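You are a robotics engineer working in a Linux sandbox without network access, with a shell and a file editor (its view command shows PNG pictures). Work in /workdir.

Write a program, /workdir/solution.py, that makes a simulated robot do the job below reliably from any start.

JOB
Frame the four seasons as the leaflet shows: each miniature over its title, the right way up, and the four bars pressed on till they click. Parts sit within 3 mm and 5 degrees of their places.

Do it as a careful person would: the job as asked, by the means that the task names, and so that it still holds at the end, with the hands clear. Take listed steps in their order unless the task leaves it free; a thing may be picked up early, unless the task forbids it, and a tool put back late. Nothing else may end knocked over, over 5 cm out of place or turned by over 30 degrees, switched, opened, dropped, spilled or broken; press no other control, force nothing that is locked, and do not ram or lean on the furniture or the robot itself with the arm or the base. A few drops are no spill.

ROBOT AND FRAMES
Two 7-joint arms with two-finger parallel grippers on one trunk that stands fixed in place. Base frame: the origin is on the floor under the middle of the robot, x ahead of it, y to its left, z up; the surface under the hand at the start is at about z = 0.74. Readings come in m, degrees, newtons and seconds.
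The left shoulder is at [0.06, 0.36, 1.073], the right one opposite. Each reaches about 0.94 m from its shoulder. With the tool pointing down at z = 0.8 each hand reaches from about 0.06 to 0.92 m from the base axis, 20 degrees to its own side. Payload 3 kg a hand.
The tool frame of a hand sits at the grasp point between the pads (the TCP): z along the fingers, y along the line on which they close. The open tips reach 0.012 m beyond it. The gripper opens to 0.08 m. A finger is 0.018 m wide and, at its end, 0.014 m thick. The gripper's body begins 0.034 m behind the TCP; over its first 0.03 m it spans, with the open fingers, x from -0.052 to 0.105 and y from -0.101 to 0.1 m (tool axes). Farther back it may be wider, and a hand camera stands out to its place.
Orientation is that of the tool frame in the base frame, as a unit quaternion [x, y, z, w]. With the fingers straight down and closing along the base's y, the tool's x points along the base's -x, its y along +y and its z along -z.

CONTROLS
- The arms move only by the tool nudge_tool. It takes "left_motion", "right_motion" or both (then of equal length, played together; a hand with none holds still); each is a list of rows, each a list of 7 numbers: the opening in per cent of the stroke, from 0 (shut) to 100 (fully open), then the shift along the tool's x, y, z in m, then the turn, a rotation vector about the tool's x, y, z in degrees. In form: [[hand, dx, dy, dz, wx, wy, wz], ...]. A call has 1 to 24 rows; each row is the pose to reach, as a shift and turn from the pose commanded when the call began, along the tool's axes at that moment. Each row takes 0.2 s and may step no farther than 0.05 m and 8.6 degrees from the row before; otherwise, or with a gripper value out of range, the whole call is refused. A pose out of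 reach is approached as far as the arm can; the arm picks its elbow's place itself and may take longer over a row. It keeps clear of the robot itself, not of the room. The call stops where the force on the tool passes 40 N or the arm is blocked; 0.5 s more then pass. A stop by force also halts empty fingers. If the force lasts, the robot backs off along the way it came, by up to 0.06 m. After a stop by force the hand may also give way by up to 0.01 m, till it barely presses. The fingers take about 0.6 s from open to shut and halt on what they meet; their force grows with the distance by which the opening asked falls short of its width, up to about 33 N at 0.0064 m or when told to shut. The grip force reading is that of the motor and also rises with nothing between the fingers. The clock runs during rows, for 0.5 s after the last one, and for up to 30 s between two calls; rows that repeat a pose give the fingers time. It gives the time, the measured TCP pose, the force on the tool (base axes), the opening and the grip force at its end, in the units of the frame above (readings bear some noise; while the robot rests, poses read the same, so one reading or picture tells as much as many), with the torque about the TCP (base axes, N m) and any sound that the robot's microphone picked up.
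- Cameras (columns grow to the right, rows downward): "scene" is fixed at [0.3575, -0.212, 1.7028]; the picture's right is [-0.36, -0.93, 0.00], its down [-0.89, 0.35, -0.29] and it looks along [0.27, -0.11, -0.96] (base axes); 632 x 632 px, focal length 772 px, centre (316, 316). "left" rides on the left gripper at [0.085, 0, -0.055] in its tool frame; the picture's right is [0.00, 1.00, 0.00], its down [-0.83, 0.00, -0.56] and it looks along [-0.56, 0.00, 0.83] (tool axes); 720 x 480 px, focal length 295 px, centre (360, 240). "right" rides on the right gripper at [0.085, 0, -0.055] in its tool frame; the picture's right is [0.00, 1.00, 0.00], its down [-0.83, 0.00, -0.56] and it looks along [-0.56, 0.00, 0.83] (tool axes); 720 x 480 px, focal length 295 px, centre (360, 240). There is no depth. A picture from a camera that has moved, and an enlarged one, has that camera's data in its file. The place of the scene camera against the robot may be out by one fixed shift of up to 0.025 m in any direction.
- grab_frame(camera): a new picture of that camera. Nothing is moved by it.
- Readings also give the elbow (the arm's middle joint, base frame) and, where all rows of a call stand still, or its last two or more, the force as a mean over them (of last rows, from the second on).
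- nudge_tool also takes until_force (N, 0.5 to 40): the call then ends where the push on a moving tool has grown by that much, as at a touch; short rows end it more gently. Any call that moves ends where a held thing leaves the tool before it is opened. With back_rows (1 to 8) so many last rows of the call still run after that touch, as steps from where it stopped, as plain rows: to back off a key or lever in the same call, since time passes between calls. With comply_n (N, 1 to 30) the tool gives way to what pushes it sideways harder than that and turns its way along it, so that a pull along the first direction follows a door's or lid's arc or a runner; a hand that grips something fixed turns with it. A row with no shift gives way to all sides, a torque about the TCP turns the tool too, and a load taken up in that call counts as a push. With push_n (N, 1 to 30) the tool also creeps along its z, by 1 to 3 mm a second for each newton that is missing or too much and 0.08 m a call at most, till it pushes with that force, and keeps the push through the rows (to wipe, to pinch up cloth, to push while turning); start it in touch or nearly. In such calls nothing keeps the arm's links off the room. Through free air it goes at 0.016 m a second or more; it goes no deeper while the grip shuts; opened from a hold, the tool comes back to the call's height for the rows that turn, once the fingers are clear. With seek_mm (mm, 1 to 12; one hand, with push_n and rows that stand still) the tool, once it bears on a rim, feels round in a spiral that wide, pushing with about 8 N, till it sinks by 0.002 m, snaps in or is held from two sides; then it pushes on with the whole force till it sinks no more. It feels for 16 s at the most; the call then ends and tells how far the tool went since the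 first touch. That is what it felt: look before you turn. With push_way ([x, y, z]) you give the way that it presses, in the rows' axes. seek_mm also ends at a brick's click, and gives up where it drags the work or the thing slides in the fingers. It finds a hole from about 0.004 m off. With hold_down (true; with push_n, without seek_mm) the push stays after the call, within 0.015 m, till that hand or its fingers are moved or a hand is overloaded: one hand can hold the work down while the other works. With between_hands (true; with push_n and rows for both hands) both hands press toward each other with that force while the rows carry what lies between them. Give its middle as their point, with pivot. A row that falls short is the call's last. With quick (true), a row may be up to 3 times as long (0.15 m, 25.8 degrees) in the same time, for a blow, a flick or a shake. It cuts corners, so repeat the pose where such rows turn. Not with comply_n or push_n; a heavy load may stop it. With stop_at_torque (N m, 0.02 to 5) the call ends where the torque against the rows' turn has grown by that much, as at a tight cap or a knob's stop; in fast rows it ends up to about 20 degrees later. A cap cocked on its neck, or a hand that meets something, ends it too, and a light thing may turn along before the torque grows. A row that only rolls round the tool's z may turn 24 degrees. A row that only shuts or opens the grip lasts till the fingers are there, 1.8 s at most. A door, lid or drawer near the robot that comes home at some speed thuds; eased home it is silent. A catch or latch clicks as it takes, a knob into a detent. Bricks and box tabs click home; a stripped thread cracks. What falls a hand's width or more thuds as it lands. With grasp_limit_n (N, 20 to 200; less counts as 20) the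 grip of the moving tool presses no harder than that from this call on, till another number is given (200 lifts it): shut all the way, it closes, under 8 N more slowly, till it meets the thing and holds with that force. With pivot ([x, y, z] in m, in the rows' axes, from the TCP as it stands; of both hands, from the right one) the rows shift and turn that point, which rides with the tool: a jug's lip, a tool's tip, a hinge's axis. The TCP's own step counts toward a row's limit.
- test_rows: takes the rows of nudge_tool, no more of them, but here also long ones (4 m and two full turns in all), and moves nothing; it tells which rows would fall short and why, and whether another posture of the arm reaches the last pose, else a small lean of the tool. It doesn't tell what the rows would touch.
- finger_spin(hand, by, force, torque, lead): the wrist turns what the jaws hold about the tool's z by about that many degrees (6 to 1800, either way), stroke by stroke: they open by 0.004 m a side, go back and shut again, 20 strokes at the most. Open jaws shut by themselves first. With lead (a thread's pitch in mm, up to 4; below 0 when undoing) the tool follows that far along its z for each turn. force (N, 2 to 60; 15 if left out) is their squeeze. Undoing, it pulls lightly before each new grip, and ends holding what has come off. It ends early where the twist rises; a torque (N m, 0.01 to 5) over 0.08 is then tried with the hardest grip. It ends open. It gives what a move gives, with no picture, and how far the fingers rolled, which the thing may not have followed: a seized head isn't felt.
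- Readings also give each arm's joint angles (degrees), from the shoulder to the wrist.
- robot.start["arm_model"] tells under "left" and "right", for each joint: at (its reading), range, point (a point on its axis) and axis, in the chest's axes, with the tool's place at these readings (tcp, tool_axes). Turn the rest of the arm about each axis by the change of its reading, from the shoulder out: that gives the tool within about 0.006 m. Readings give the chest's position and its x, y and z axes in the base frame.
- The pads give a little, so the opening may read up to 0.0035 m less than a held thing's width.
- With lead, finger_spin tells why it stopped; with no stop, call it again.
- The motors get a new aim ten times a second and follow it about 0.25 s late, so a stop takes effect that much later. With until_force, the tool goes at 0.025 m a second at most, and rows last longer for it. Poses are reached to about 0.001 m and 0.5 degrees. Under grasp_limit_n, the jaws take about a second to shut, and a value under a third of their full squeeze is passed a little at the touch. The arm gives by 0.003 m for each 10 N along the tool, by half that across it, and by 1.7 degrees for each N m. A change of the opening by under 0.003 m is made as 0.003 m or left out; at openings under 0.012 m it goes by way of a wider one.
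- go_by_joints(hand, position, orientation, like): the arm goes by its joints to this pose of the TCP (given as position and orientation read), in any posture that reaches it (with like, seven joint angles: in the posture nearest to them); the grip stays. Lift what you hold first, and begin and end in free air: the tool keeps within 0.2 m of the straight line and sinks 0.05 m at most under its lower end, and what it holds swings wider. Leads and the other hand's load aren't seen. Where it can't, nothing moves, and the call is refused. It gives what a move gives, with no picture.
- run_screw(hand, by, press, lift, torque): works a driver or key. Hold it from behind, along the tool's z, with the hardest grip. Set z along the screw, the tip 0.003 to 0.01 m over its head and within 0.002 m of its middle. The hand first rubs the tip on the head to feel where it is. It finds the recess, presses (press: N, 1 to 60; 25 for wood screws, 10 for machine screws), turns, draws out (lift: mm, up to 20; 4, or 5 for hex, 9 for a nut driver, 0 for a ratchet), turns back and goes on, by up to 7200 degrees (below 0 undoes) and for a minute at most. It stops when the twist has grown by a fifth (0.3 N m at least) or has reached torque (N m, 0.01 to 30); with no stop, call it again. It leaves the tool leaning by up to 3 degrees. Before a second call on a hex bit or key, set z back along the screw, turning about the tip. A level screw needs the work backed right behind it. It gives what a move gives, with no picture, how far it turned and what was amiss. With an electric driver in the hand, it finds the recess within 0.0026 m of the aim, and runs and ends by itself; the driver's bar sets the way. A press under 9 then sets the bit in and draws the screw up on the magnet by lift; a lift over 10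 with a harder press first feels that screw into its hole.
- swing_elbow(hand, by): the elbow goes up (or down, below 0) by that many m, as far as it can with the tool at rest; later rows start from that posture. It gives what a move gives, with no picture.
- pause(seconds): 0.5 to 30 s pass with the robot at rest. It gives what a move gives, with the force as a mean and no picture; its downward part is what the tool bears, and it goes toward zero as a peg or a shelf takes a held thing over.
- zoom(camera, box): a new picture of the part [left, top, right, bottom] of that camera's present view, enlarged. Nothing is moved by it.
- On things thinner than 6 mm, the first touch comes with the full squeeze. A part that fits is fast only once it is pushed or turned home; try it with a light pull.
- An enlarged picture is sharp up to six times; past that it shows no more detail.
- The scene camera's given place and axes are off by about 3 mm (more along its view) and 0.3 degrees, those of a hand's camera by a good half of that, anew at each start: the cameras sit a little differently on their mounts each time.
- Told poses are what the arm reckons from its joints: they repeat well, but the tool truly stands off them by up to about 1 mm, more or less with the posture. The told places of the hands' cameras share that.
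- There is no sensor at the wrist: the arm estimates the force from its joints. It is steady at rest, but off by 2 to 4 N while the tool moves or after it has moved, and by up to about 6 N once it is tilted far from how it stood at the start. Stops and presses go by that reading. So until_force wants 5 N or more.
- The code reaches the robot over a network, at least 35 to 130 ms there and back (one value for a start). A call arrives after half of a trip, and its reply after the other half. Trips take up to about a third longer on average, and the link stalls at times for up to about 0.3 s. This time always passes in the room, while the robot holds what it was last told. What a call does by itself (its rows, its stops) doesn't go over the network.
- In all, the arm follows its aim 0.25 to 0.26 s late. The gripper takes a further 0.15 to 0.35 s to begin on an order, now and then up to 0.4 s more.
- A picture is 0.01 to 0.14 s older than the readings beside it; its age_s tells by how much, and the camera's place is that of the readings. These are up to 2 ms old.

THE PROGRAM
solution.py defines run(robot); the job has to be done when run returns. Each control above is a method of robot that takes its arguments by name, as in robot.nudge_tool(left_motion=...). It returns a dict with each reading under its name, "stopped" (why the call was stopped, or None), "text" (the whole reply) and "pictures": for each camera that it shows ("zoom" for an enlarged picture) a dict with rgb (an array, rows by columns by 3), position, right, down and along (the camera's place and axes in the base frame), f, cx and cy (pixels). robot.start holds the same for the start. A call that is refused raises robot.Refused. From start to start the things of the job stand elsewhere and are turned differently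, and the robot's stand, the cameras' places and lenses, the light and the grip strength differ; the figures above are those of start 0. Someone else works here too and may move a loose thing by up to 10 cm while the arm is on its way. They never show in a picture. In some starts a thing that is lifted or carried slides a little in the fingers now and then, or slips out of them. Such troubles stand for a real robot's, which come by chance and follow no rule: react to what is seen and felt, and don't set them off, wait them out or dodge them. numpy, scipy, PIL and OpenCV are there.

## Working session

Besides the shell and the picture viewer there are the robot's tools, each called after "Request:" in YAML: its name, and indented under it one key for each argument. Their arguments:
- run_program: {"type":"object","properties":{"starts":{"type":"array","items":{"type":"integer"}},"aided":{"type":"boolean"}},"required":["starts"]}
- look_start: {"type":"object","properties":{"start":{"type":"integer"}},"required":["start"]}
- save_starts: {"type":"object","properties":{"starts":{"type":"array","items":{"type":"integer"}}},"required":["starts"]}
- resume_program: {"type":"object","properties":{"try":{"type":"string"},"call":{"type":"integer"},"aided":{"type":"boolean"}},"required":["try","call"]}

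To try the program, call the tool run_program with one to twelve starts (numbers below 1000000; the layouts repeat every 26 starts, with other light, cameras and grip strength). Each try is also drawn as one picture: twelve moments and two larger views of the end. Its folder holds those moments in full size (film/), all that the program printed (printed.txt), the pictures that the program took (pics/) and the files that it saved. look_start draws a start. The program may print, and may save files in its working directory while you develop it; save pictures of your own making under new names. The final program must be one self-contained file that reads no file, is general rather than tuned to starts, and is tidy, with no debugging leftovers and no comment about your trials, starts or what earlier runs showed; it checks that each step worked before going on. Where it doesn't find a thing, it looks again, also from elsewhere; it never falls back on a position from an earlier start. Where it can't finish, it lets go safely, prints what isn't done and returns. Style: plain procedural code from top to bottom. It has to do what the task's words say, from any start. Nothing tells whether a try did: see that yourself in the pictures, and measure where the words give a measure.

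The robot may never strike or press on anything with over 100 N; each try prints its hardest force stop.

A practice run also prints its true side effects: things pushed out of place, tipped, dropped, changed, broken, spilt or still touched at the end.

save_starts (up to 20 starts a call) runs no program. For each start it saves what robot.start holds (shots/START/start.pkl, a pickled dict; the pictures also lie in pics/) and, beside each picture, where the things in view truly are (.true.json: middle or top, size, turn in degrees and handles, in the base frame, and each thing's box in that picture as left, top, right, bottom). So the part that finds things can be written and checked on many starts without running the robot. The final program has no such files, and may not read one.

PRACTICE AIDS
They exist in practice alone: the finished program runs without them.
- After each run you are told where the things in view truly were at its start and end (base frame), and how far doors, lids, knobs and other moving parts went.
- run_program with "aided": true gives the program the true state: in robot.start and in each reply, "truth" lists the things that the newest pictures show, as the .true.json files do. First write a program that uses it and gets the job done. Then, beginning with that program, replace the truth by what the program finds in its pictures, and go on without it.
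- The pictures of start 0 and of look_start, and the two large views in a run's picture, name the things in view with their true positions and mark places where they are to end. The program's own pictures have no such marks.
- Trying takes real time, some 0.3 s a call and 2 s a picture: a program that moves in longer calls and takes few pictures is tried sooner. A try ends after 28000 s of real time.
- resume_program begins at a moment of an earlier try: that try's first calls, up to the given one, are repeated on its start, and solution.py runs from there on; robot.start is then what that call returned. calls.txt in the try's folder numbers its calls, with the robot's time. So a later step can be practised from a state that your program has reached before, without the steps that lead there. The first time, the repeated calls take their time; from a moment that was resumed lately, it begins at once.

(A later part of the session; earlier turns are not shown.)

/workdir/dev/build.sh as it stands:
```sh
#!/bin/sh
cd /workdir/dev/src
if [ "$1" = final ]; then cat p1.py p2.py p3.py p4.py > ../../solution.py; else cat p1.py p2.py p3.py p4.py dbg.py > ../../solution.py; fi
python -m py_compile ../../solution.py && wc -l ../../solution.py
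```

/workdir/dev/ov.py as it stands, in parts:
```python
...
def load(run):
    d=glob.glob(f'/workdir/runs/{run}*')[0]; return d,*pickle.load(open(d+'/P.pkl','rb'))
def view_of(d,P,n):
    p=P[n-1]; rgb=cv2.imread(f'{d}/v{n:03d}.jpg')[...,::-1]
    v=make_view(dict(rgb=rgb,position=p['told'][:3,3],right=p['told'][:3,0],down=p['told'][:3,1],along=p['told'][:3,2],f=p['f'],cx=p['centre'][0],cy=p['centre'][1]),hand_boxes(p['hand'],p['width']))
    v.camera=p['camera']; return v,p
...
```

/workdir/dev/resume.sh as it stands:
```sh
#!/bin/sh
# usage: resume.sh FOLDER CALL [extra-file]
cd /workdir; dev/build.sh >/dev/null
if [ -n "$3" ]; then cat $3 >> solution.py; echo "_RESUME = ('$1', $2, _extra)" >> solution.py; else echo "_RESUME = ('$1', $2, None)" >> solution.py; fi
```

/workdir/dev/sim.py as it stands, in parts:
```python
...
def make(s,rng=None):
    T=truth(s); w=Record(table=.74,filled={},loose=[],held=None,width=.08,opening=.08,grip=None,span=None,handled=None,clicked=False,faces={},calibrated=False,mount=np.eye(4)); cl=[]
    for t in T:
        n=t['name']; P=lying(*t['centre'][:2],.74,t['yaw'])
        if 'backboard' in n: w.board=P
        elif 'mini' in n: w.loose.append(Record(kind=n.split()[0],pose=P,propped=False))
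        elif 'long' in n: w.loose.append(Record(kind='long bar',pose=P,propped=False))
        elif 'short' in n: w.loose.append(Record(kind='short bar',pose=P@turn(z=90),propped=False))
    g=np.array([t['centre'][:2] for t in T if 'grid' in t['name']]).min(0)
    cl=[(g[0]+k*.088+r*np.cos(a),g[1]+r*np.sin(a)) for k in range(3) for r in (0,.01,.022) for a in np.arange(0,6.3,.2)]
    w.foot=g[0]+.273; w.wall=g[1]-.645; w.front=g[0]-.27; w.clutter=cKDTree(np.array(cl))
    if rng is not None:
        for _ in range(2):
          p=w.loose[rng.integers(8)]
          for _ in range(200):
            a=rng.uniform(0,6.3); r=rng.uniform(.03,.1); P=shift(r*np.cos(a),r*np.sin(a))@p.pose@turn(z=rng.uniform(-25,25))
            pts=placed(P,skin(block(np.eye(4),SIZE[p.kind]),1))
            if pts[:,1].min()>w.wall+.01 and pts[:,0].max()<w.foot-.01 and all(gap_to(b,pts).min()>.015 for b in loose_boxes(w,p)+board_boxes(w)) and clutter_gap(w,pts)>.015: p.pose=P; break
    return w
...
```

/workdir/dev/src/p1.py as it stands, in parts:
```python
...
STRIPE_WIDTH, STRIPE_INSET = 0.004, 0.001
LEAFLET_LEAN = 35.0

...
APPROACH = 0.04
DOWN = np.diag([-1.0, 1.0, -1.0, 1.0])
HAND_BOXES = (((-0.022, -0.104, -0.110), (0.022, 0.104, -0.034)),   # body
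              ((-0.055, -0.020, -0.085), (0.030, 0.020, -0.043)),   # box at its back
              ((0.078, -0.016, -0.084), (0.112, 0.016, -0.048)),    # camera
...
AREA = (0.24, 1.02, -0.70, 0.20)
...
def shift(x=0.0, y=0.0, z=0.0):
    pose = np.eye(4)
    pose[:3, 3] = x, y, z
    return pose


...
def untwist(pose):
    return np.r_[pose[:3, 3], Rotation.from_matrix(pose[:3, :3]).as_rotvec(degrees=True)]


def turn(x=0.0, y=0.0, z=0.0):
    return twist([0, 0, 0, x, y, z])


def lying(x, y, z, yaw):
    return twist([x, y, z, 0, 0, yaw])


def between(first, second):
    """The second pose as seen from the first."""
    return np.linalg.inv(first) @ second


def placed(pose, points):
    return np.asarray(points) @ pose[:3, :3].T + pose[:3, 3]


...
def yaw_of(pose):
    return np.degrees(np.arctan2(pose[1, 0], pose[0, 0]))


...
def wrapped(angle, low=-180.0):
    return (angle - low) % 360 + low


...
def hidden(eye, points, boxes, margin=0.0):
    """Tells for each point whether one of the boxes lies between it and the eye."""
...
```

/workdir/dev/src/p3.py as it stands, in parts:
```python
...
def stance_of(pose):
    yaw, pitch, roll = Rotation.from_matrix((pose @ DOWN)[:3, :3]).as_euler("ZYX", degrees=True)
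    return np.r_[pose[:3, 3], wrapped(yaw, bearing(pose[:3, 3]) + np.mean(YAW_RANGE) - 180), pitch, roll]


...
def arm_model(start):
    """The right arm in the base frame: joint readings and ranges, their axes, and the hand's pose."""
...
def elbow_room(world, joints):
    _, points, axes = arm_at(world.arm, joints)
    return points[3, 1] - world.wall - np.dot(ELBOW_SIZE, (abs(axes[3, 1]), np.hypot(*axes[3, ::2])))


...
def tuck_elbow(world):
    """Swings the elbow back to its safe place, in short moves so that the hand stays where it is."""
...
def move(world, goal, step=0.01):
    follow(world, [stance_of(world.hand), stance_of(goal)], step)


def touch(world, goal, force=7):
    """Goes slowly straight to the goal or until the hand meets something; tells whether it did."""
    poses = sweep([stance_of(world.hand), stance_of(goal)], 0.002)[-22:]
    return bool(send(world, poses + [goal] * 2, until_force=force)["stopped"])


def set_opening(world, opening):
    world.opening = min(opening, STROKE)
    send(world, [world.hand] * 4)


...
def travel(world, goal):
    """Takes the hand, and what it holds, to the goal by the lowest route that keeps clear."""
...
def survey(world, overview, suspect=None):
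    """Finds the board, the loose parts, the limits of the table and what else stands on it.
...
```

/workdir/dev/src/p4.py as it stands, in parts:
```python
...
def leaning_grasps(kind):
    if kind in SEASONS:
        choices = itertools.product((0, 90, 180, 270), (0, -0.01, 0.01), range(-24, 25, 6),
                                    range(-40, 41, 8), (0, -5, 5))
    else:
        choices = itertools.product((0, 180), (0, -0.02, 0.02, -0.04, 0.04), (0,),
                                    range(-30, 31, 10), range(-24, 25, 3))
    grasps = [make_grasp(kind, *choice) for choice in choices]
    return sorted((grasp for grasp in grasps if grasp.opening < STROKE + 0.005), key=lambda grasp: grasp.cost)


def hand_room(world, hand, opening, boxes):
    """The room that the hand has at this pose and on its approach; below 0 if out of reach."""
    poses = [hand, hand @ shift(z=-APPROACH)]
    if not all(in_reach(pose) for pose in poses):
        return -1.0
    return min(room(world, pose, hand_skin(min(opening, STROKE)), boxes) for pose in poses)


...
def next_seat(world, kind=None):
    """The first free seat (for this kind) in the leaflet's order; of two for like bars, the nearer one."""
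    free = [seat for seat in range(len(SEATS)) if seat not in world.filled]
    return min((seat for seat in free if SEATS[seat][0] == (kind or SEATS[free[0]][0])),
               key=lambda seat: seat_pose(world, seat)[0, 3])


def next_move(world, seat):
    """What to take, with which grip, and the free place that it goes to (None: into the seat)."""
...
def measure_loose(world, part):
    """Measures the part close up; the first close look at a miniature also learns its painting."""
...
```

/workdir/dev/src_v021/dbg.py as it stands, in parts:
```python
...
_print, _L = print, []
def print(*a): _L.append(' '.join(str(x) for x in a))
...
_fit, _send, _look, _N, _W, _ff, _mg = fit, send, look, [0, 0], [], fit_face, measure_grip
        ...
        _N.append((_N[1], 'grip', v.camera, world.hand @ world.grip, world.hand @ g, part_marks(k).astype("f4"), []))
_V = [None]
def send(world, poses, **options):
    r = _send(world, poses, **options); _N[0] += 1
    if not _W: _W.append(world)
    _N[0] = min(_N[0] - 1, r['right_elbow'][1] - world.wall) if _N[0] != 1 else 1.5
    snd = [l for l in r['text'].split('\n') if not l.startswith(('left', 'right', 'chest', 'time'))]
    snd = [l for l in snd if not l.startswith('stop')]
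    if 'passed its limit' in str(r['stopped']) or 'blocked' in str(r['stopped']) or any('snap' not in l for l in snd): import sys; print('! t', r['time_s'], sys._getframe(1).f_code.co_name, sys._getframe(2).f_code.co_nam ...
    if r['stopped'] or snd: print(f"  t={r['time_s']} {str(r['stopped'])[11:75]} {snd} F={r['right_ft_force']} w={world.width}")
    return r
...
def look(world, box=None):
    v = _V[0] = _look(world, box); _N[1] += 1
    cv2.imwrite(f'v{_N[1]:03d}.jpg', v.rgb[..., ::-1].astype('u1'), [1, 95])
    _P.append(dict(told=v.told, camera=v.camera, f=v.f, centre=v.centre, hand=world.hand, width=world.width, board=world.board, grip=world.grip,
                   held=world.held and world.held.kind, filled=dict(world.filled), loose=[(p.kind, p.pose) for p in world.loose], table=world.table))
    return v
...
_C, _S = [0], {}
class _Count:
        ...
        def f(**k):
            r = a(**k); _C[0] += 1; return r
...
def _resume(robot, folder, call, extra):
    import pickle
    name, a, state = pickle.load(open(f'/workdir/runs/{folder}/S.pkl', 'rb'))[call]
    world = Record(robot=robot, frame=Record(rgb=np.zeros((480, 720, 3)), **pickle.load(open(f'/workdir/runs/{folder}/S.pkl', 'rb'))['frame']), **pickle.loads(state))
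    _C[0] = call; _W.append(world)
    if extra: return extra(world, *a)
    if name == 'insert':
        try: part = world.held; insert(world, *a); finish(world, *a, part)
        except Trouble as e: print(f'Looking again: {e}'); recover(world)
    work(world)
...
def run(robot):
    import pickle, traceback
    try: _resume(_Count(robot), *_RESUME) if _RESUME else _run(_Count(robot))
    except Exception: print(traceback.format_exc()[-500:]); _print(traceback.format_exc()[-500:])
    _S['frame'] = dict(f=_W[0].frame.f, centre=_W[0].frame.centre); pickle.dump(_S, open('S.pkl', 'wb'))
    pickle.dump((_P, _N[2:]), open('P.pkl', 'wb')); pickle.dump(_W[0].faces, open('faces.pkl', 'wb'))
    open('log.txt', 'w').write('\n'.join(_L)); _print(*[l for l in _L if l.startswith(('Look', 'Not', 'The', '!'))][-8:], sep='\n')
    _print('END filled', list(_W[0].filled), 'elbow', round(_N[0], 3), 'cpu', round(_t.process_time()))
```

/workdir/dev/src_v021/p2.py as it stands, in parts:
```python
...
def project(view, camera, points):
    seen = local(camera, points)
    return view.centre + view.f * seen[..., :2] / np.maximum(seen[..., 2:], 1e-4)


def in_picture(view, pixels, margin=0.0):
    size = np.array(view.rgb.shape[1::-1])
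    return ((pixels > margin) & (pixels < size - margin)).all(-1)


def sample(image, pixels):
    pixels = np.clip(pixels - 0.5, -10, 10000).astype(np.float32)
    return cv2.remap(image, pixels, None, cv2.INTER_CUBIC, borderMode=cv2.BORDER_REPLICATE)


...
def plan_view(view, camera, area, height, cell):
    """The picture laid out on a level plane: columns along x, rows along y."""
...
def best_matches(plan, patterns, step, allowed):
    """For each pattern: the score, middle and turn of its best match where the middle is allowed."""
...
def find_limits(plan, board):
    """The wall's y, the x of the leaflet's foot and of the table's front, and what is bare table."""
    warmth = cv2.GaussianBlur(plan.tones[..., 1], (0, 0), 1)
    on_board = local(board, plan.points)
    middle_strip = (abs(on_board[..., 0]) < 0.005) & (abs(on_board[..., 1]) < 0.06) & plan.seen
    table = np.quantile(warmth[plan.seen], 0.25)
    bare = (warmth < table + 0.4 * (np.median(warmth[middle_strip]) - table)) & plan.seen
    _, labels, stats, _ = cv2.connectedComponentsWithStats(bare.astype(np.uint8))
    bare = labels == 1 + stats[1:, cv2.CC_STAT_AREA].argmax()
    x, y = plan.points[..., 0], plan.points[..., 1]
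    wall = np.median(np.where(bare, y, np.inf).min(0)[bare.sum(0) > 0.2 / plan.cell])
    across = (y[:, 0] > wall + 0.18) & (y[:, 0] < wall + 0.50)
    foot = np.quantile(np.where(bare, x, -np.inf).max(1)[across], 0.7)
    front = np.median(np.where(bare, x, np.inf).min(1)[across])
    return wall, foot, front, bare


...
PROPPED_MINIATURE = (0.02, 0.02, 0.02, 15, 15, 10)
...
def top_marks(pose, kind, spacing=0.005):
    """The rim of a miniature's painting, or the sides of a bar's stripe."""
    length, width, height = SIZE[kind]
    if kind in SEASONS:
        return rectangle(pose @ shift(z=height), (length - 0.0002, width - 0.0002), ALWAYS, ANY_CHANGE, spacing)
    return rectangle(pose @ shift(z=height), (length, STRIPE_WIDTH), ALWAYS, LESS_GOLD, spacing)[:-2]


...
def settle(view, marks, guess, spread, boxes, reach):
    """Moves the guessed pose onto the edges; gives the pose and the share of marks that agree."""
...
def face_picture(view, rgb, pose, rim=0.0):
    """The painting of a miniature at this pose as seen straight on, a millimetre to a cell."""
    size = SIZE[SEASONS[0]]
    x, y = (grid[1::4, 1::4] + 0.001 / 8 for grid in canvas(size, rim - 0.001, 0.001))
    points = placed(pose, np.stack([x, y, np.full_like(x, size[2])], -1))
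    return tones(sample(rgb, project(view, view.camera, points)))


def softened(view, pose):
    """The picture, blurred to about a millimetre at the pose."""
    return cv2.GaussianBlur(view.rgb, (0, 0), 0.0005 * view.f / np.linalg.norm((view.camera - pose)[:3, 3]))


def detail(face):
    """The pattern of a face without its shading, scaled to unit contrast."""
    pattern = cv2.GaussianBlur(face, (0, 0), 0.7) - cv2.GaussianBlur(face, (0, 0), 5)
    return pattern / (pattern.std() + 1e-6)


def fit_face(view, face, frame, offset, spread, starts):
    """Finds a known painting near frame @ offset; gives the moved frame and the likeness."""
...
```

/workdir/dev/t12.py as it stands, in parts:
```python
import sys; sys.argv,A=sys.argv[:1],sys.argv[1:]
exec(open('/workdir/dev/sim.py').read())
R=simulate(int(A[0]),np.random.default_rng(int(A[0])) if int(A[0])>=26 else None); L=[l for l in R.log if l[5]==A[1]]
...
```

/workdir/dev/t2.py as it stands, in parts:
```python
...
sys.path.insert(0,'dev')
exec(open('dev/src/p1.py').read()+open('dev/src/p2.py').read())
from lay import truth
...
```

View /workdir/dev/a.png

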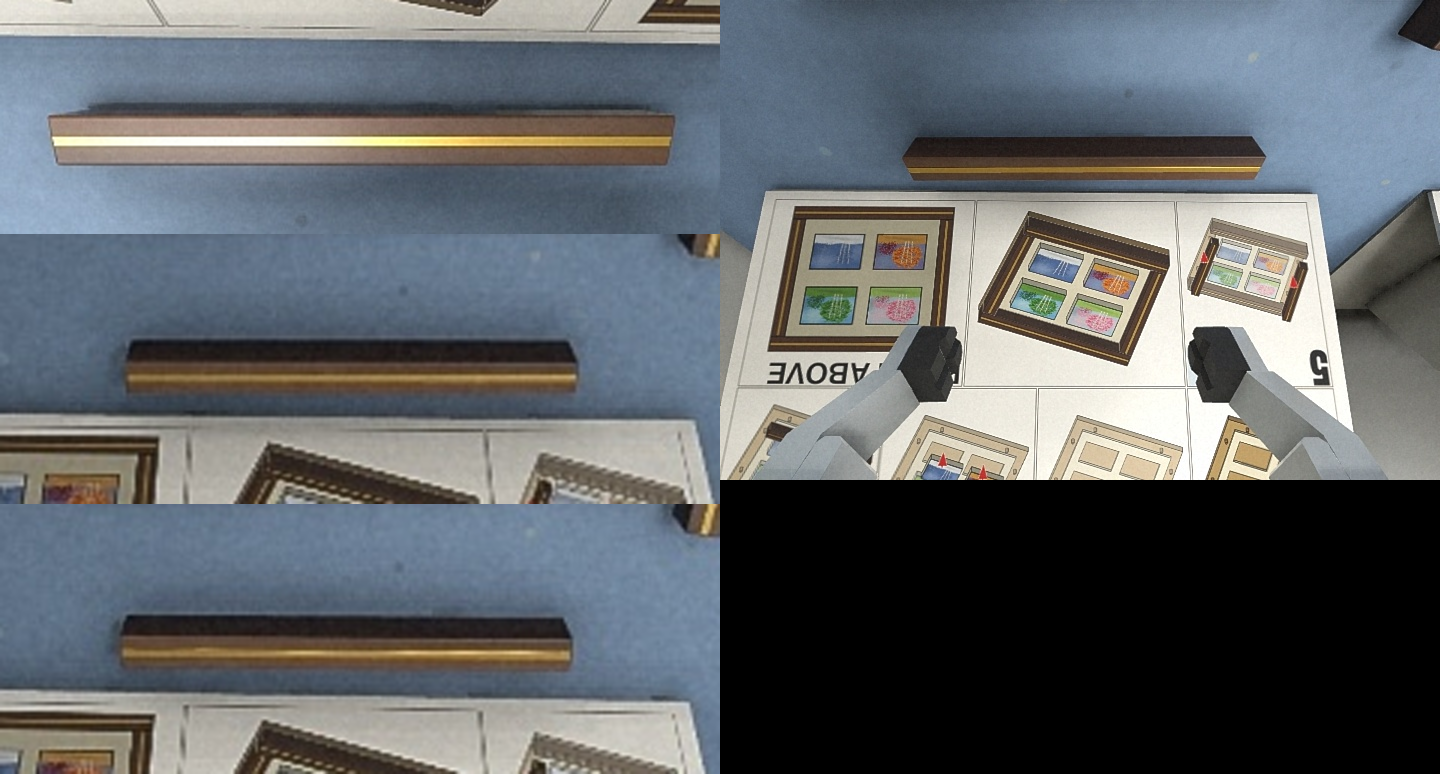

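```bash
cd /workdir && python - <<'E'
p=open('dev/src/dbg.py').read()
p=p.replace("    _C[0] = call; _W.append(world)\n","    _C[0] = call; _W.append(world)\n    if not hasattr(world, 'arm'):\n        world.arm = arm_model(pickle.load(open('/workdir/shots/8/start.pkl', 'rb')))\n    world.joints = np.array(robot.start['right_joint angles']) if 'right_joint angles' in robot.start else world.joints\n")
p=p.replace("    snd = [l for l in snd if not l.startswith('stop')]\n","    snd = [l for l in snd if not l.startswith(('stop', 'hardest'))]\n")
p=p.replace("    _N[0] = min(_N[0] - 1, r['right_elbow'][1] - world.wall) if _N[0] != 1 else 1.5\n","    _E[0] = min(_E[0], elbow_room(world, world.joints)); _E[1] = max(_E[1], abs(world.joints[2]))\n")
p=p.replace("_V = [None]\n","_V, _E = [None], [1, 0, 0]\n_te = tuck_elbow\ndef tuck_elbow(world):\n    q = world.joints; _te(world); _E[2] += 1\n    print(f'  tuck {q.round().astype(int)} -> {world.joints.round().astype(int)} room {elbow_room(world, q):.3f} -> {elbow_room(world, world.joints):.3f} z {world.hand[2, 3]:.3f}')\n")
p=p.replace("'elbow', round(_N[0], 3),","'elbow', np.round(_E, 3).tolist(),")
open('dev/src/dbg.py','w').write(p)
E
cat > dev/x1.py <<'E'

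def _extra(world, *a):
    survey(world, *a)
    seat = next_seat(world); part, grasp, place = next_move(world, seat)
    set_opening(world, grasp.opening)
    travel(world, part.pose @ grasp.pose @ shift(z=-APPROACH))
    measure_loose(world, part)
    goal = part.pose @ grasp.pose; _print(stance_of(goal).round(4), world.foot, hand_room(world, goal, grasp.opening, []))
    for z in (-0.016, -0.008, -0.006, -0.004, -0.002, 0, 0.002):
        move(world, goal @ shift(z=z), 0.002); r = world.robot.pause(seconds=1); _print(z, r['right_ft_force'], r['right_ft_torque'])
    look(world)
    r = world.robot.zoom(camera='scene', box=[0, 100, 300, 400]); cv2.imwrite('scene.png', r['pictures']['zoom']['rgb'][..., ::-1])
    for k in range(3):
        move(world, goal @ shift(z=-0.016)); _print(touch(world, goal), (untwist(between(goal, world.hand)) * _K).round(1))
E
dev/resume.sh 021_start5 218 dev/x1.py
```

```text
(no output)
```

Request:
resume_program:
  try: "021_start5"
  call: 218

```text
start 5: the program ran to its end; ended at 497 s after 39 calls; force stops 0; side effects: none; picture: runs/023_start5/film.png
truly, at the start (base frame, m): frame backboard middle [0.671, -0.227, 0.752], turned -90.0 degrees; autumn miniature middle [0.508, -0.226, 0.748], turned 113.0 degrees; winter miniature middle [0.503, -0.43, 0.748], turned -114.0 degrees; spring miniature middle [0.719, -0.435, 0.748], turned 5.0 degrees; summer miniature middle [0.812, -0.444, 0.748], turned 89.0 degrees; long frame bar middle [0.81, -0.209, 0.752], turned -93.0 degrees; short frame bar middle [0.681, -0.079, 0.752], turned -90.0 degrees; long frame bar middle [0.853, -0.21, 0.752], turned -90.0 degrees; short frame bar middle [0.711, -0.03, 0.752], turned -98.0 degrees; rinsing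 grid middle [0.615, 0.112, 0.767], turned 90.0 degrees; rinsing grid middle [0.703, 0.112, 0.767], turned 90.0 degrees; yellow rinsing cup middle [0.615, 0.195, 0.762], turned 90.0 degrees; blue rinsing cup middle [0.703, 0.195, 0.762], turned 90.0 degrees; rinsing grid middle [0.791, 0.112, 0.767], turned 90.0 degrees; red rinsing cup middle [0.791, 0.195, 0.762], turned 90.0 degrees
truly, at the end (base frame, m): frame backboard middle [0.671, -0.227, 0.752], turned -90.0 degrees; autumn miniature middle [0.638, -0.184, 0.762], turned -90.0 degrees; winter miniature middle [0.639, -0.27, 0.762], turned -90.0 degrees; spring miniature middle [0.71, -0.184, 0.762], turned -90.0 degrees; summer miniature middle [0.711, -0.27, 0.762], turned -90.0 degrees; long frame bar middle [0.583, -0.227, 0.766], turned -90.0 degrees; short frame bar middle [0.681, -0.079, 0.752], turned -90.0 degrees; long frame bar middle [0.853, -0.21, 0.752], turned -90.0 degrees; short frame bar middle [0.711, -0.03, 0.752], turned -98.0 degrees; frame leaflet middle [0.986, -0.242, 0.873], turned -91.0 degrees; rinsing grid middle [0.791, 0.112, 0.767], turned 90.0 degrees; rinsing grid middle [0.703, 0.112, 0.767], turned 90.0 degrees; rinsing grid middle [0.615, 0.112, 0.767], turned 90.0 degrees; red rinsing cup middle [0.791, 0.195, 0.762], turned 90.0 degrees; yellow rinsing cup middle [0.615, 0.195, 0.762], turned 90.0 degrees; blue rinsing cup middle [0.703, 0.195, 0.762], turned 90.0 degrees
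[  0.85  -0.21   0.76  89.79  -0.01 -14.89] 0.8900000000000006 0.004497341747773366
-0.016 [-0.7, -0.5, 0.9] [-0.04, 0.09, 0.06]
-0.008 [-1.0, 0.5, -0.1] [0.07, -0.07, -0.06]
-0.006 [-1.2, 0.1, -0.6] [-0.11, 0.0, 0.1]
-0.004 [-0.9, 0.3, -0.7] [-0.11, -0.07, 0.07]
-0.002 [-1.9, 0.2, 1.1] [-0.09, -0.16, 0.03]
0 [-3.1, 0.0, 2.8] [-0.07, -0.33, 0.06]
0.002 [-1.6, 0.4, 0.1] [-0.03, 0.03, 0.1]
False [ 0.  0. -0.  0. -0.  0.]
False [ 0.  0. -0.  0. -0.  0.]
False [ 0.  0. -0.  0. -0.  0.]

END filled [0, 1, 2, 3, 5] elbow [0.105, 27.1, 2.0] cpu 4
```

```bash
cd /workdir && cat > dev/t13.py <<'E'
import sys; sys.argv,A=sys.argv[:1],sys.argv[1:]
exec(open('/workdir/dev/ov.py').read().split("if __name__")[0])
from scipy.optimize import minimize
d,P,F=load(A[0]); V=[view_of(d,P,int(n))[0] for n in A[1:]]; table=P[int(A[1])-1]['table']
def warp(v,p):
    u,y=np.meshgrid(np.arange(0.004,.09,.001),np.arange(-.36,-.10,.001)); a=np.radians(p[1])
    pts=np.stack([p[0]*1e-3+u*np.sin(a)+(y+.23)*np.radians(p[2]),y,table+u*np.cos(a)],-1); px=project(v,v.camera,pts)
    ok=in_picture(v,px,2); ok[ok]=~hidden(v.camera[:3,3],pts[ok],v.screen,.003)
    g=cv2.GaussianBlur(np.log(sample(v.rgb,px).mean(-1).clip(0)+8),(0,0),1.2); return g-cv2.GaussianBlur(g,(0,0),6),ok
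def cost(p):
    W=[warp(v,p) for v in V]; c=[]
    for (a,m),(b,n) in itertools.combinations(W,2):
        k=m&n
        if k.sum()>1500: c.append(np.corrcoef(a[k],b[k])[0,1])
    return -np.mean(c)
r=minimize(cost,[888,35,0],method='Nelder-Mead',options=dict(initial_simplex=[[888,35,0],[884,35,0],[888,33,0],[888,35,1]])); print(r.x,r.fun)
for n,v in zip(A[1:],V):
    if v.camera[2,3]>1.2: print(n,find_limits(plan_view(v,v.camera,AREA,table,.002),P[int(n)-1]['board'])[:3])
E
python dev/t13.py 021_start5 67 68 71 69; python dev/t13.py 021_start5 65 66 57
```

```text
[884.05  30.29   0.68] -0.9219827046545558
67 (np.float64(-0.5359999999999998), np.float64(0.8900000000000006), np.float64(0.3440000000000001))
[882.38  30.59  -0.5 ] -0.8978241290042264
65 (np.float64(-0.5359999999999998), np.float64(0.8900000000000006), np.float64(0.3480000000000001))
```

```bash
cd /workdir && python - <<'E'
p=open('dev/src/p1.py').read()
p=p.replace("LEAFLET_LEAN = 35.0","LEAFLET_LEAN, LEAFLET_LIP = 30.0, 0.005")
p=p.replace("""HAND_BOXES = (((-0.022, -0.104, -0.110), (0.022, 0.104, -0.034)),   # body
""","""HAND_BOXES = (((-0.022, -0.102, -0.110), (0.022, 0.102, -0.040)),   # body
              ((-0.022, -0.096, -0.040), (0.022, 0.096, -0.034)),   # its rounded front
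""")
open('dev/src/p1.py','w').write(p)
p=open('dev/src/p2.py').read()
p=p.replace("[across], 0.7)\n","[across], 0.7) - LEAFLET_LIP\n")
open('dev/src/p2.py','w').write(p)
p=open('dev/src/p4.py').read()
p=p.replace("range(-30, 31, 10), range(-24, 25, 3))","range(-30, 31, 10), range(-33, 34, 3))")
open('dev/src/p4.py','w').write(p)
p=open('dev/sim.py').read()
p=p.replace("w.foot=g[0]+.273","w.foot=g[0]+.268")
open('dev/sim.py','w').write(p)
E
export OMP_NUM_THREADS=1 OPENBLAS_NUM_THREADS=1; (python dev/sim.py $(seq 0 12) > /tmp/a.txt 2>&1 & python dev/sim.py $(seq 13 25) > /tmp/b.txt 2>&1; wait); cat /tmp/a.txt /tmp/b.txt | sed 's/ q4 .* cal[0-9]//' | cut -c1-220
```

```text
0: clr 75@3p [0sum [-90 -8 0] g5.8 0.52] [5lon [180 0 0] g2.6 0.01] [4lon [180 0 -18] g4.0 0.05] 5s
1: clr 76@3p [3aut [180 -8 0] g5.8 0.12] [4lon [ 0 0 -15] g7.2 0.12] 4s
2: clr 88@0a [0sum [-90 -16 0] g4.7 0.31] [5lon [180 0 -21] g4.2 0.08] 5s
3: clr 58@0p [0sum [-156 -16 0] g2.5 0.30] [2win [-24 -16 0] g4.7 0.07] [5lon [180 0 -15] g7.2 0.04] 10s
4: clr 44@0p [2win [-102 -16 0] g4.7 0.08] [3aut [90 0 0] g7.0 0.03] [5lon [180 0 -18] g5.5 0.05] 8s
5: clr 53@1p [0sum [-174 -8 0] g3.1 0.19] [1spr [-90 0 0] g6.6 0.03] [2win [180 8 0] g5.4 0.03] [4lon [180 0 -21] g4.2 0.17] 7s
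6: clr 65@3p [1spr [-96 -16 0] g4.7 0.41] [4lon [180 0 -21] g4.2 0.05] 5s
7: clr 86@2p [0sum [90 -8 0] g5.3 0.46] [1spr [180 -8 0] g5.8 0.01] [2win [-90 16 0] g4.7 0.04] 5s
8: clr 104@0p [0sum [24 8 0] g5.0 0.29] [1spr [0 0 0] g5.1 0.01] [4lon [ 0 0 15] g4.5 0.04] 6s
9: clr 55@1p [0sum [78 24 0] g3.7 0.38] [1spr [0 0 0] g5.9 0.02] [4lon [180 0 -21] g4.2 0.15] 6s
10: clr 48@3p [4lon [180 0 -12] g6.1 0.04] 4s
11: clr 62@3p [1spr [0 0 0] g7.0 0.03] [4lon [180 0 -21] g4.2 0.14] 5s
12: clr 41@3p [0sum [-90 0 0] g7.0 0.47] [4lon [180 0 -21] g4.2 0.05] 5s
13: clr 70@ov [1spr [-78 -16 0] g4.7 0.07] [5lon [180 0 -15] g7.2 0.09] [4lon [180 0 -15] g7.2 0.05] 8s
14: clr 44@0p [0sum [78 32 0] g2.7 0.31] [2win [-90 -16 0] g4.7 0.07] [3aut [-168 -16 0] g4.7 0.06] [4lon [ 0 0 12] g8.6 0.06] 9s
15: clr 45@3p [0sum [ 90 -16 0] g4.3 0.56] [1spr [ 96 -16 0] g4.7 0.52] [4lon [180 0 -21] g4.2 0.06] 9s
16: clr 88@0p [1spr [ 6 -8 0] g5.8 0.05] [2win [ 0 -8 0] g5.8 0.14] [5lon [180 0 -21] g4.2 0.06] 5s
17: clr 61@cal [1spr [ 0 -16 0] g4.7 0.08] [4lon [180 0 -9] g7.1 0.03] 5s
18: clr 52@3p [1spr [0 0 0] g7.0 0.01] [4lon [180 0 -21] g4.2 0.05] 4s
19: clr 43@3p [0sum [-90 0 0] g7.0 0.32] [4lon [180 0 -21] g2.9 0.06] 5s
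20: clr 62@0p [0sum [180 0 5] g3.2 0.52] [1spr [6 0 0] g7.0 0.04] [4lon [180 0 -9] g5.7 0.03] 5s
21: clr 53@1p [1spr [ 0 -16 0] g4.7 0.07] [4lon [180 0 -18] g5.6 0.05] 4s
22: clr 57@3p [0sum [ 78 -16 0] g4.7 0.11] [5lon [180 0 -9] g2.1 0.03] [4lon [180 0 -24] g2.7 0.10] 7s
23: clr 50@3p [1spr [96 -8 0] g4.6 0.10] [2win [0 8 0] g5.8 0.04] [3aut [-90 0 0] g6.1 0.03] [4lon [0 0 9] g10.1 0.27] [5lon [180 0 -24] g2.7 0.08] 8s
24: clr 46@0a [0sum [ 0 -16 0] g4.7 0.23] [4lon [180 0 -21] g4.2 0.05] 6s
25: clr 27@3p [1spr [ 90 -16 0] g4.7 0.12] [3aut [96 -8 0] g5.8 0.15] [4lon [180 0 -21] g4.2 0.12] 7s
```

```bash
cd /workdir && grep -vE "^  (ERR)" runs/021_start2/log.txt | awk '/seat 2/{c++} c>=1' | sed 's/board .* clutter [0-9]*//' | cut -c1-190 | head -34
```

```text
next_move [0.0s] seat 2 winter [0. 0. 0.] place None
  face measure_loose pic34 q=0.89 d=[ 3.62 -2.01 -2.6   0.06 -0.35  0.07]
  fit measure_loose pic34 q=0.96 d=[-2.58  0.56  2.94  0.23  0.25 -0.06]
  grip winter pic35 edge q=0.82 w=0.0471 d=[-0.63 -0.04 -0.09  0.03  0.27 -0.11]
pick [0.5s] winter w=0.0471 stance [ 0.71 -0.47  0.77 61.71 -0.5   0.33] grip [-0.63 -0.04 -0.09  0.03  0.27 -0.11]
@124 insert
  t=256.6 row 12 (right hand): the held thing left the tool; the commanded [] F=[-1.4, 0.5, 0.4] w=0.0372
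Looking again: a move was stopped: stopped in row 12 (right hand): the held thing left the tool; the commanded pose is now the measured one.
@129 survey
  face sight_miniatures pic36 q=0.08 d=[ 4.78 16.06  2.41  0.04 -0.34  0.28]
  fit sight_miniatures pic36 q=0.57 d=[-1.32 -0.19  0.16  0.05 -0.06  3.05]
inspect [0.0s] winter found False sure False propped False (0.883,-0.531,0.7403,88) tilt 0.0 pic36
survey [5.6s]  aut(0.596,-0.441,0.7403,-113) lon(0.902,-0.243,0.7403,-92) lon(0.832,-0.262,0.7403,81) sho(0.729,-0.027,0.7403,-5) sho(0.696,-0.089,0.7403,8)
next_move TROUBLE no winter is in sight
Looking again: no winter is in sight.
@138 survey
  face sight_miniatures pic37 q=-0.00 d=[ 16.09 -13.07   2.05   0.08  -0.4    0.31]
  fit sight_miniatures pic37 q=0.74 d=[-1.18 -0.44  0.17  0.06 -0.05  3.29]
  face inspect pic38 q=0.23 d=[ 22.45 -10.67  18.12   6.29   0.96  -9.19]
inspect [0.4s] winter found False sure False propped False (0.812,-0.522,0.7403,88) tilt 0.0 pic38
survey [5.0s]  aut(0.596,-0.441,0.7403,-113) lon(0.831,-0.261,0.7403,81) sho(0.696,-0.090,0.7403,8) sho(0.728,-0.027,0.7403,-5)
next_move TROUBLE no winter is in sight
Looking again: no winter is in sight.
@149 survey
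  face sight_miniatures pic39 q=0.07 d=[15.66  1.37  2.28 -0.06 -0.27 -0.18]
  fit sight_miniatures pic39 q=0.74 d=[-1.13 -0.35  0.17  0.05 -0.05  3.15]
  face inspect pic40 q=0.24 d=[ 28.83   8.02  21.72  34.15  12.32 -15.88]
inspect [0.5s] winter found False sure False propped False (0.796,-0.520,0.7403,96) tilt 0.0 pic40
survey [4.8s]  aut(0.596,-0.441,0.7403,-113) lon(0.831,-0.261,0.7403,81) sho(0.696,-0.090,0.7403,8) sho(0.728,-0.027,0.7403,-5)
next_move TROUBLE no winter is in sight
Looking again: no winter is in sight.
@160 survey
  face sight_miniatures pic41 q=0.67 d=[ 9.93  0.33 -0.38  0.02  0.01  1.05]
  fit sight_miniatures pic41 q=0.67 d=[ 1.17 -0.09  0.2   0.03 -0.04  3.28]
```

```bash
cd /workdir && python - <<'E'
import cv2,numpy as np
d='runs/021_start2/'
cv2.imwrite('dev/a.png',np.vstack([np.hstack([cv2.imread(d+f'v{n:03d}.jpg') for n in r]) for r in ((36,41),(42,35))]))
E
grep -vE "^  (ERR)" runs/021_start2/log.txt | awk '/pic41/{c++} c>=1' | sed 's/board .* clutter [0-9]*//' | cut -c1-150 | grep -E "inspect|sight_min" | head -12
```

```text
  face sight_miniatures pic41 q=0.67 d=[ 9.93  0.33 -0.38  0.02  0.01  1.05]
  fit sight_miniatures pic41 q=0.67 d=[ 1.17 -0.09  0.2   0.03 -0.04  3.28]
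  face inspect pic42 q=0.67 d=[ -1.06   9.63   5.79  49.89 -17.76   6.97]
inspect [0.4s] winter found False sure False propped False (0.596,-0.354,0.7403,-179) tilt 0.0 pic42
  face sight_miniatures pic43 q=0.68 d=[-12.68   0.29   0.59  -0.03  -0.07   2.41]
  fit sight_miniatures pic43 q=0.72 d=[ 1.11 -0.04  0.21  0.03 -0.04  3.27]
inspect [0.0s] winter found False sure False propped False (0.920,0.066,0.7403,90) tilt 0.0 pic43
  face sight_miniatures pic44 q=0.65 d=[19.35  1.59  1.09  0.04  0.02  2.74]
inspect [0.0s] winter found False sure False propped False (0.916,-0.430,0.7403,91) tilt 0.0 pic44
  face sight_miniatures pic45 q=0.66 d=[-5.19  0.68  0.77 -0.03  0.01  2.18]
inspect [0.0s] winter found False sure False propped False (0.918,0.094,0.7403,90) tilt 0.0 pic45
  face sight_miniatures pic46 q=0.08 d=[ 16.98 -12.09   1.06   0.14  -0.09  -2.81]
```

View /workdir/dev/a.png

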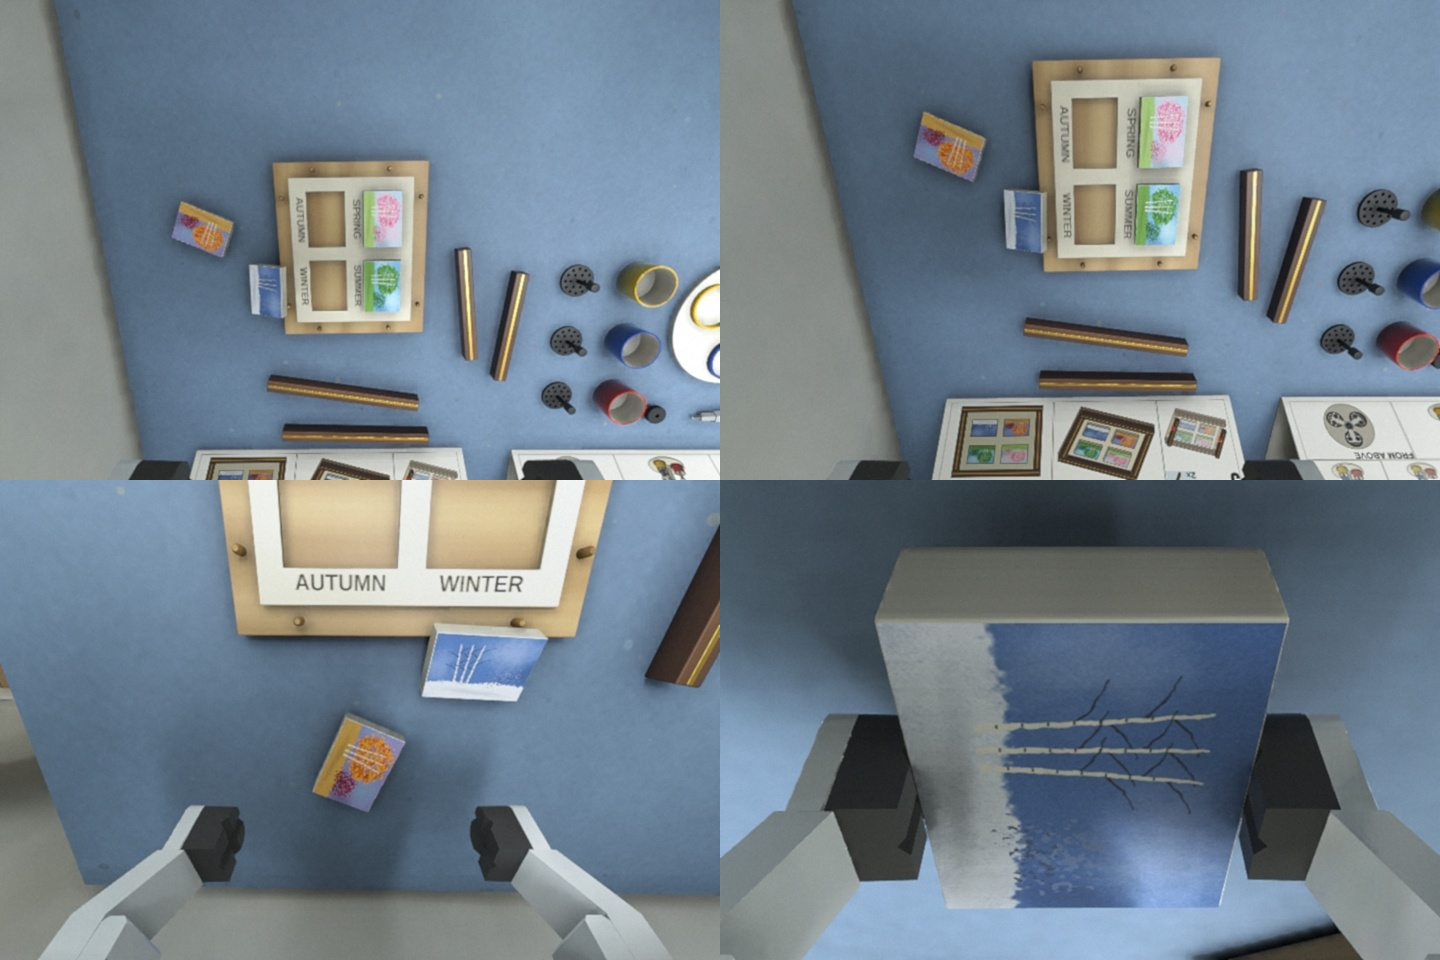

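```bash
cd /workdir && cat > dev/t14.py <<'E'
import sys; sys.argv,A=sys.argv[:1],sys.argv[1:]
exec(open('/workdir/dev/ov.py').read().split("if __name__")[0])
print(cv2.__version__)
d,P,F=load('021_start2')
def learn(n,k):
    v,p=view_of(d,P,n); pose=[f[3] for f in F if f[0]==n and f[1]=='measure_loose'][-1]
    x,y=np.meshgrid((np.arange(68*k)+.5)/k*1e-3-.034,.024-(np.arange(48*k)+.5)/k*1e-3)
    pts=np.stack([x,y,np.full_like(x,.016)],-1); s=v.f/np.linalg.norm((v.camera-pose)[:3,3])*1e-3/k
    return sample(cv2.GaussianBlur(v.rgb,(0,0),.4*s),project(v,v.camera,placed(pose,pts))),pts
S=cv2.SIFT_create(contrastThreshold=0.02)
g=lambda rgb: rgb[...,:2].mean(-1).clip(0,255).astype('u1')
print([(f[0],f[1]) for f in F if f[1]=='measure_loose'])
for n0,qs in ((34,(35,36,41,42)),([f[0] for f in F if f[1]=='measure_loose'][0],(36,41,42))):
  for k in (2,4):
    im,pts=learn(n0,k); kp,de=S.detectAndCompute(g(im),None)
    for n in qs:
        v,p=view_of(d,P,n); kq,dq=S.detectAndCompute(g(v.rgb),None)
        m=[a for a,b in cv2.BFMatcher().knnMatch(de,dq,2) if a.distance<.85*b.distance]
        H,inl=cv2.findHomography(np.float32([kp[a.queryIdx].pt for a in m]),np.float32([kq[a.trainIdx].pt for a in m]),cv2.RANSAC,2) if len(m)>4 else (None,np.zeros(1))
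        print(n0,k,n,len(kp),len(m),inl.sum(),None if H is None else cv2.perspectiveTransform(np.float32([[[34*k,24*k]]]),H).ravel())
E
python dev/t14.py
```

```text
4.12.0
[(9, 'measure_loose'), (9, 'measure_loose'), (12, 'measure_loose'), (16, 'measure_loose'), (25, 'measure_loose'), (25, 'measure_loose'), (34, 'measure_loose'), (34, 'measure_loose')]
34 2 35 101 24 9 [360.78 314.35]
34 2 36 101 7 4 [379.49 579.55]
34 2 41 101 9 4 [339.17 194.97]
34 2 42 101 14 8 [474.03 176.15]
34 4 35 284 74 35 [362.17 314.18]
34 4 36 284 35 9 [715.25 467.1 ]
34 4 41 284 19 4 [610.38 434.24]
34 4 42 284 41 10 [ 92.71 454.2 ]
9 2 36 229 11 5 [470.34 277.42]
9 2 41 229 14 7 [436.68 216.01]
9 2 42 229 14 6 [461.42 166.53]
9 4 36 816 28 7 [342.22 290.34]
9 4 41 816 40 6 [439.18 224.49]
9 4 42 816 37 6 [349.82 277.92]
```

```bash
cd /workdir && cat > dev/t14.py <<'E'
import sys,time; sys.argv,A=sys.argv[:1],sys.argv[1:]
exec(open('/workdir/dev/ov.py').read().split("if __name__")[0])
d,P,F=load('021_start2'); faces=pickle.load(open(d+'/faces.pkl','rb'))
def hp(t,cell,k):
    p=cv2.GaussianBlur(t,(0,0),.6)-cv2.GaussianBlur(t,(0,0),.005/cell)
    if k: p=p/np.sqrt(cv2.GaussianBlur((p**2).sum(-1),(0,0),.005/cell)+k**2)[...,None]
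    return p
true=np.array([.677,-.36])
for n in (36,41,43,44,42):
    v,p=view_of(d,P,n); o=f'{n}: '
    for cell,k in ((.002,0),(.002,.05),(.002,.02)):
        plan=plan_view(v,v.camera,AREA,p['table']+.02,cell); plan.tones=hp(plan.tones,cell,k)
        pat=hp(cv2.resize(faces['winter'],None,fx=.001/cell,fy=.001/cell,interpolation=cv2.INTER_AREA),cell,k)
        ok=plan.seen&(plan.points[...,0]<.93)&(plan.points[...,1]>-.58); near=np.linalg.norm(plan.points[...,:2]-true,axis=-1)<.025
        t=time.time(); a=best_matches(plan,{0:pat},6,ok&near)[0]; b=best_matches(plan,{0:pat},6,ok&~near)[0]
        o+=f' | true {a[0]:.2f} {a[2]} false {b[0]:.2f}'
    print(o,time.time()-t)
E
python dev/t14.py
```

```text
36:  | true 0.50 0 false 0.76 | true 0.41 0 false 0.66 | true 0.38 0 false 0.61 2.059739351272583
41:  | true 0.54 0 false 0.77 | true 0.50 0 false 0.66 | true 0.47 0 false 0.59 1.6057078838348389
43:  | true 0.54 0 false 0.76 | true 0.49 0 false 0.64 | true 0.47 0 false 0.58 1.530806541442871
44:  | true 0.49 0 false 0.71 | true 0.35 0 false 0.61 | true 0.35 348 false 0.56 1.4084563255310059
42:  | true 0.56 0 false 0.68 | true 0.53 0 false 0.58 | true 0.52 354 false 0.53 0.8235266208648682
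```

```bash
cd /workdir && cat > dev/t14.py <<'E'
import sys,time; sys.argv,A=sys.argv[:1],sys.argv[1:]
exec(open('/workdir/dev/ov.py').read().split("if __name__")[0])
d,P,F=load('021_start2'); faces=pickle.load(open(d+'/faces.pkl','rb'))
W=pickle.loads(pickle.load(open(d+'/S.pkl','rb'))[129][2]); lost=W['hand']@W['grip']; print(untwist(lost))
def search(v,face,centre,yaws,rim):
    rgb,wanted,c=softened(v,centre),detail(face),[]
    for yaw,(a,b) in itertools.product(yaws,[(0,0)]+[(20*np.cos(k),20*np.sin(k)) for k in np.arange(8)*np.pi/4]):
        pose=centre@turn(z=yaw)@turn(a,b)
        sc=cv2.matchTemplate(detail(face_picture(v,rgb,pose,rim)),wanted,cv2.TM_CCOEFF_NORMED); _,s,_,pl=cv2.minMaxLoc(sc)
        c.append((s,pose@shift(*(np.array(pl)*.001-rim))))
    return sorted(c,key=lambda x:-x[0])
for n in (36,41,42):
    v,p=view_of(d,P,n); t=time.time()
    c=search(v,faces['winter'],lying(*lost[:2,3],.748,yaw_of(lost)),range(0,360,10),.05); print(n,time.time()-t)
    for s,pose in c[:4]+[x for x in c if abs(wrapped(yaw_of(x[1])))<15 and np.linalg.norm(x[1][:2,3]-(.677,-.36))<.02][:2]:
        q=fit_face(v,faces['winter'],pose,np.eye(4),PROPPED_MINIATURE,[np.zeros(6)]); e=settle(v,top_marks(shift(),'winter',.003),q[0],np.full(6,1e-6),[],.0007)[1]
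        print(f'  {s:.2f}',untwist(pose)*(1e3,1e3,1e3,1,1,1),f'{q[1]:.2f} e{e:.2f}',untwist(q[0])*(1e3,1e3,1e3,1,1,1))
E
python dev/t14.py
```

```text
[ 0.67 -0.3   0.82 -0.28 -0.19  6.87]
36 2.1445274353027344
  0.32 [ 636.27 -351.1   748.     -0.     -0.   -173.13] 0.51 e0.29 [ 604.95 -352.11  805.02  -33.31  -65.98 -157.45]
  0.31 [ 638.88 -347.75  730.9    -1.81   30.08 -170.59] 0.46 e0.50 [ 626.95 -359.04  758.48  -41.14  -49.46 -165.45]
  0.26 [ 662.55 -259.26  760.58   21.13  -22.32  174.23] 0.32 e0.43 [ 659.8  -272.36  754.43  -31.69  -51.47 -162.47]
  0.26 [ 671.5  -268.19  740.02  -21.13   22.32  174.23] 0.31 e0.40 [ 650.85 -271.98  776.23  -41.81  -53.87 -155.97]
41 2.035695791244507
  0.42 [ 631.95 -348.58  723.82   19.99   22.55 -170.59] 0.54 e0.30 [ 640.85 -357.56  676.41  -24.93    6.61 -177.59]
  0.40 [ 638.77 -346.82  731.24   -1.81   30.08 -170.59] 0.49 e0.45 [ 628.54 -357.06  753.39  -45.61  -27.29 -167.49]
  0.37 [ 637.26 -350.98  748.     -0.     -0.   -173.13] 0.48 e0.22 [ 623.28 -356.92  804.37  -33.15  -60.09 -158.64]
  0.35 [ 632.31 -351.58  730.9    30.08    1.81 -170.59] 0.55 e0.18 [ 618.43 -364.31  659.08  -27.38  -19.27 -174.6 ]
42 2.262598752975464
  0.44 [ 640.76 -346.58  731.24   -1.81   30.08 -170.59] 0.47 e0.11 [ 628.63 -355.26  755.27  -38.98  -15.53 -171.09]
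  0.41 [ 634.85 -348.33  724.54   19.99   22.55 -170.59] 0.50 e0.25 [ 634.73 -357.96  732.8   -31.07  -23.35 -171.05]
  0.39 [ 629.32 -351.94  748.     -0.     -0.   -173.13] 0.47 e0.28 [ 622.79 -357.59  779.27  -36.66  -37.3  -166.15]
  0.36 [ 634.81 -348.16  747.27  -22.55   19.99 -170.59] 0.50 e0.23 [ 626.05 -355.03  767.93  -42.55  -17.35 -170.33]
```

```bash
cd /workdir && sed -i 's/lying(\*lost\[:2,3\],.748,yaw_of(lost)),range(0,360,10),.05)/lying(.67,-.35,.748,3),range(0,360,10),.02)/; s/c\[:4\]+.*\[:2\]:/c[:4]:/' dev/t14.py && python dev/t14.py; cat > dev/t15.py <<'E'
import sys,time; sys.argv,A=sys.argv[:1],sys.argv[1:]
exec(open('/workdir/dev/ov.py').read().split("if __name__")[0])
d,P,F=load('021_start2'); ims=[]
pl=lambda n: (lambda v,p: plan_view(v,v.camera,AREA,p['table']+.016,.002))(*view_of(d,P,n))
a=pl(33)
for n in (36,39,41,43):
    b=pl(n); ok=a.seen&b.seen; df=b.tones-a.tones; df-=cv2.medianBlur((df*100+128).clip(0,255).astype('u1'),61)/100-1.28
    m=np.linalg.norm(df,axis=-1)*ok; ims.append((m*500).clip(0,255).astype('u1'))
cv2.imwrite('dev/a.png',np.vstack([np.hstack(ims[:2]),np.hstack(ims[2:])]))
E
python dev/t15.py
```

```text
[ 0.67 -0.3   0.82 -0.28 -0.19  6.87]
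36 0.9698994159698486
  0.57 [ 671.57 -358.9   745.1    14.99   13.26   -6.93] 0.85 e0.52 [ 675.43 -356.49  748.73   26.      0.22   -1.91]
  0.52 [ 679.46 -358.52  748.     14.51  -13.77    2.97] 0.84 e0.58 [ 674.5  -355.5   752.72   26.42    0.5    -2.01]
  0.51 [ 676.48 -359.07  744.58   20.      0.52    2.97] 0.84 e0.54 [ 675.21 -356.16  750.03   26.26    0.06   -1.82]
  0.50 [ 677.02 -358.44  745.26   19.98   -1.22   -6.93] 0.84 e0.54 [ 674.81 -355.79  751.5    26.41    0.36   -1.97]
41 0.9915947914123535
  0.57 [ 672.53 -358.98  744.86   14.99   13.26   -6.93] 0.89 e0.49 [ 676.69 -356.85  744.84   25.12   -0.34   -1.7 ]
  0.53 [ 680.43 -358.5   748.24   14.51  -13.77    2.97] 0.87 e0.59 [ 676.41 -355.87  750.8    26.17   -2.54   -1.07]
  0.53 [ 676.43 -358.13  744.92   20.      0.52    2.97] 0.88 e0.55 [ 675.99 -356.28  748.4    25.63    0.03   -1.79]
  0.51 [ 677.14 -357.5   745.61   19.98   -1.22   -6.93] 0.88 e0.57 [ 675.7  -356.05  749.88   25.77    0.22   -1.85]
42 1.0680410861968994
  0.63 [ 673.35 -360.03  744.37   14.99   13.26   -6.93] 0.95 e0.56 [ 679.82 -358.89  742.47   21.19   -1.8    -1.44]
  0.57 [ 678.48 -358.97  744.58   20.      0.52    2.97] 0.96 e0.60 [ 678.39 -358.08  745.78   22.12   -1.06   -1.58]
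  0.56 [ 679.01 -358.68  745.26   19.98   -1.22   -6.93] 0.96 e0.63 [ 678.29 -358.04  745.97   22.15   -0.96   -1.6 ]
  0.53 [ 681.48 -359.44  748.24   14.51  -13.77    2.97] 0.65 e0.36 [ 685.16 -358.64  743.26   21.91  -16.73    3.29]
```

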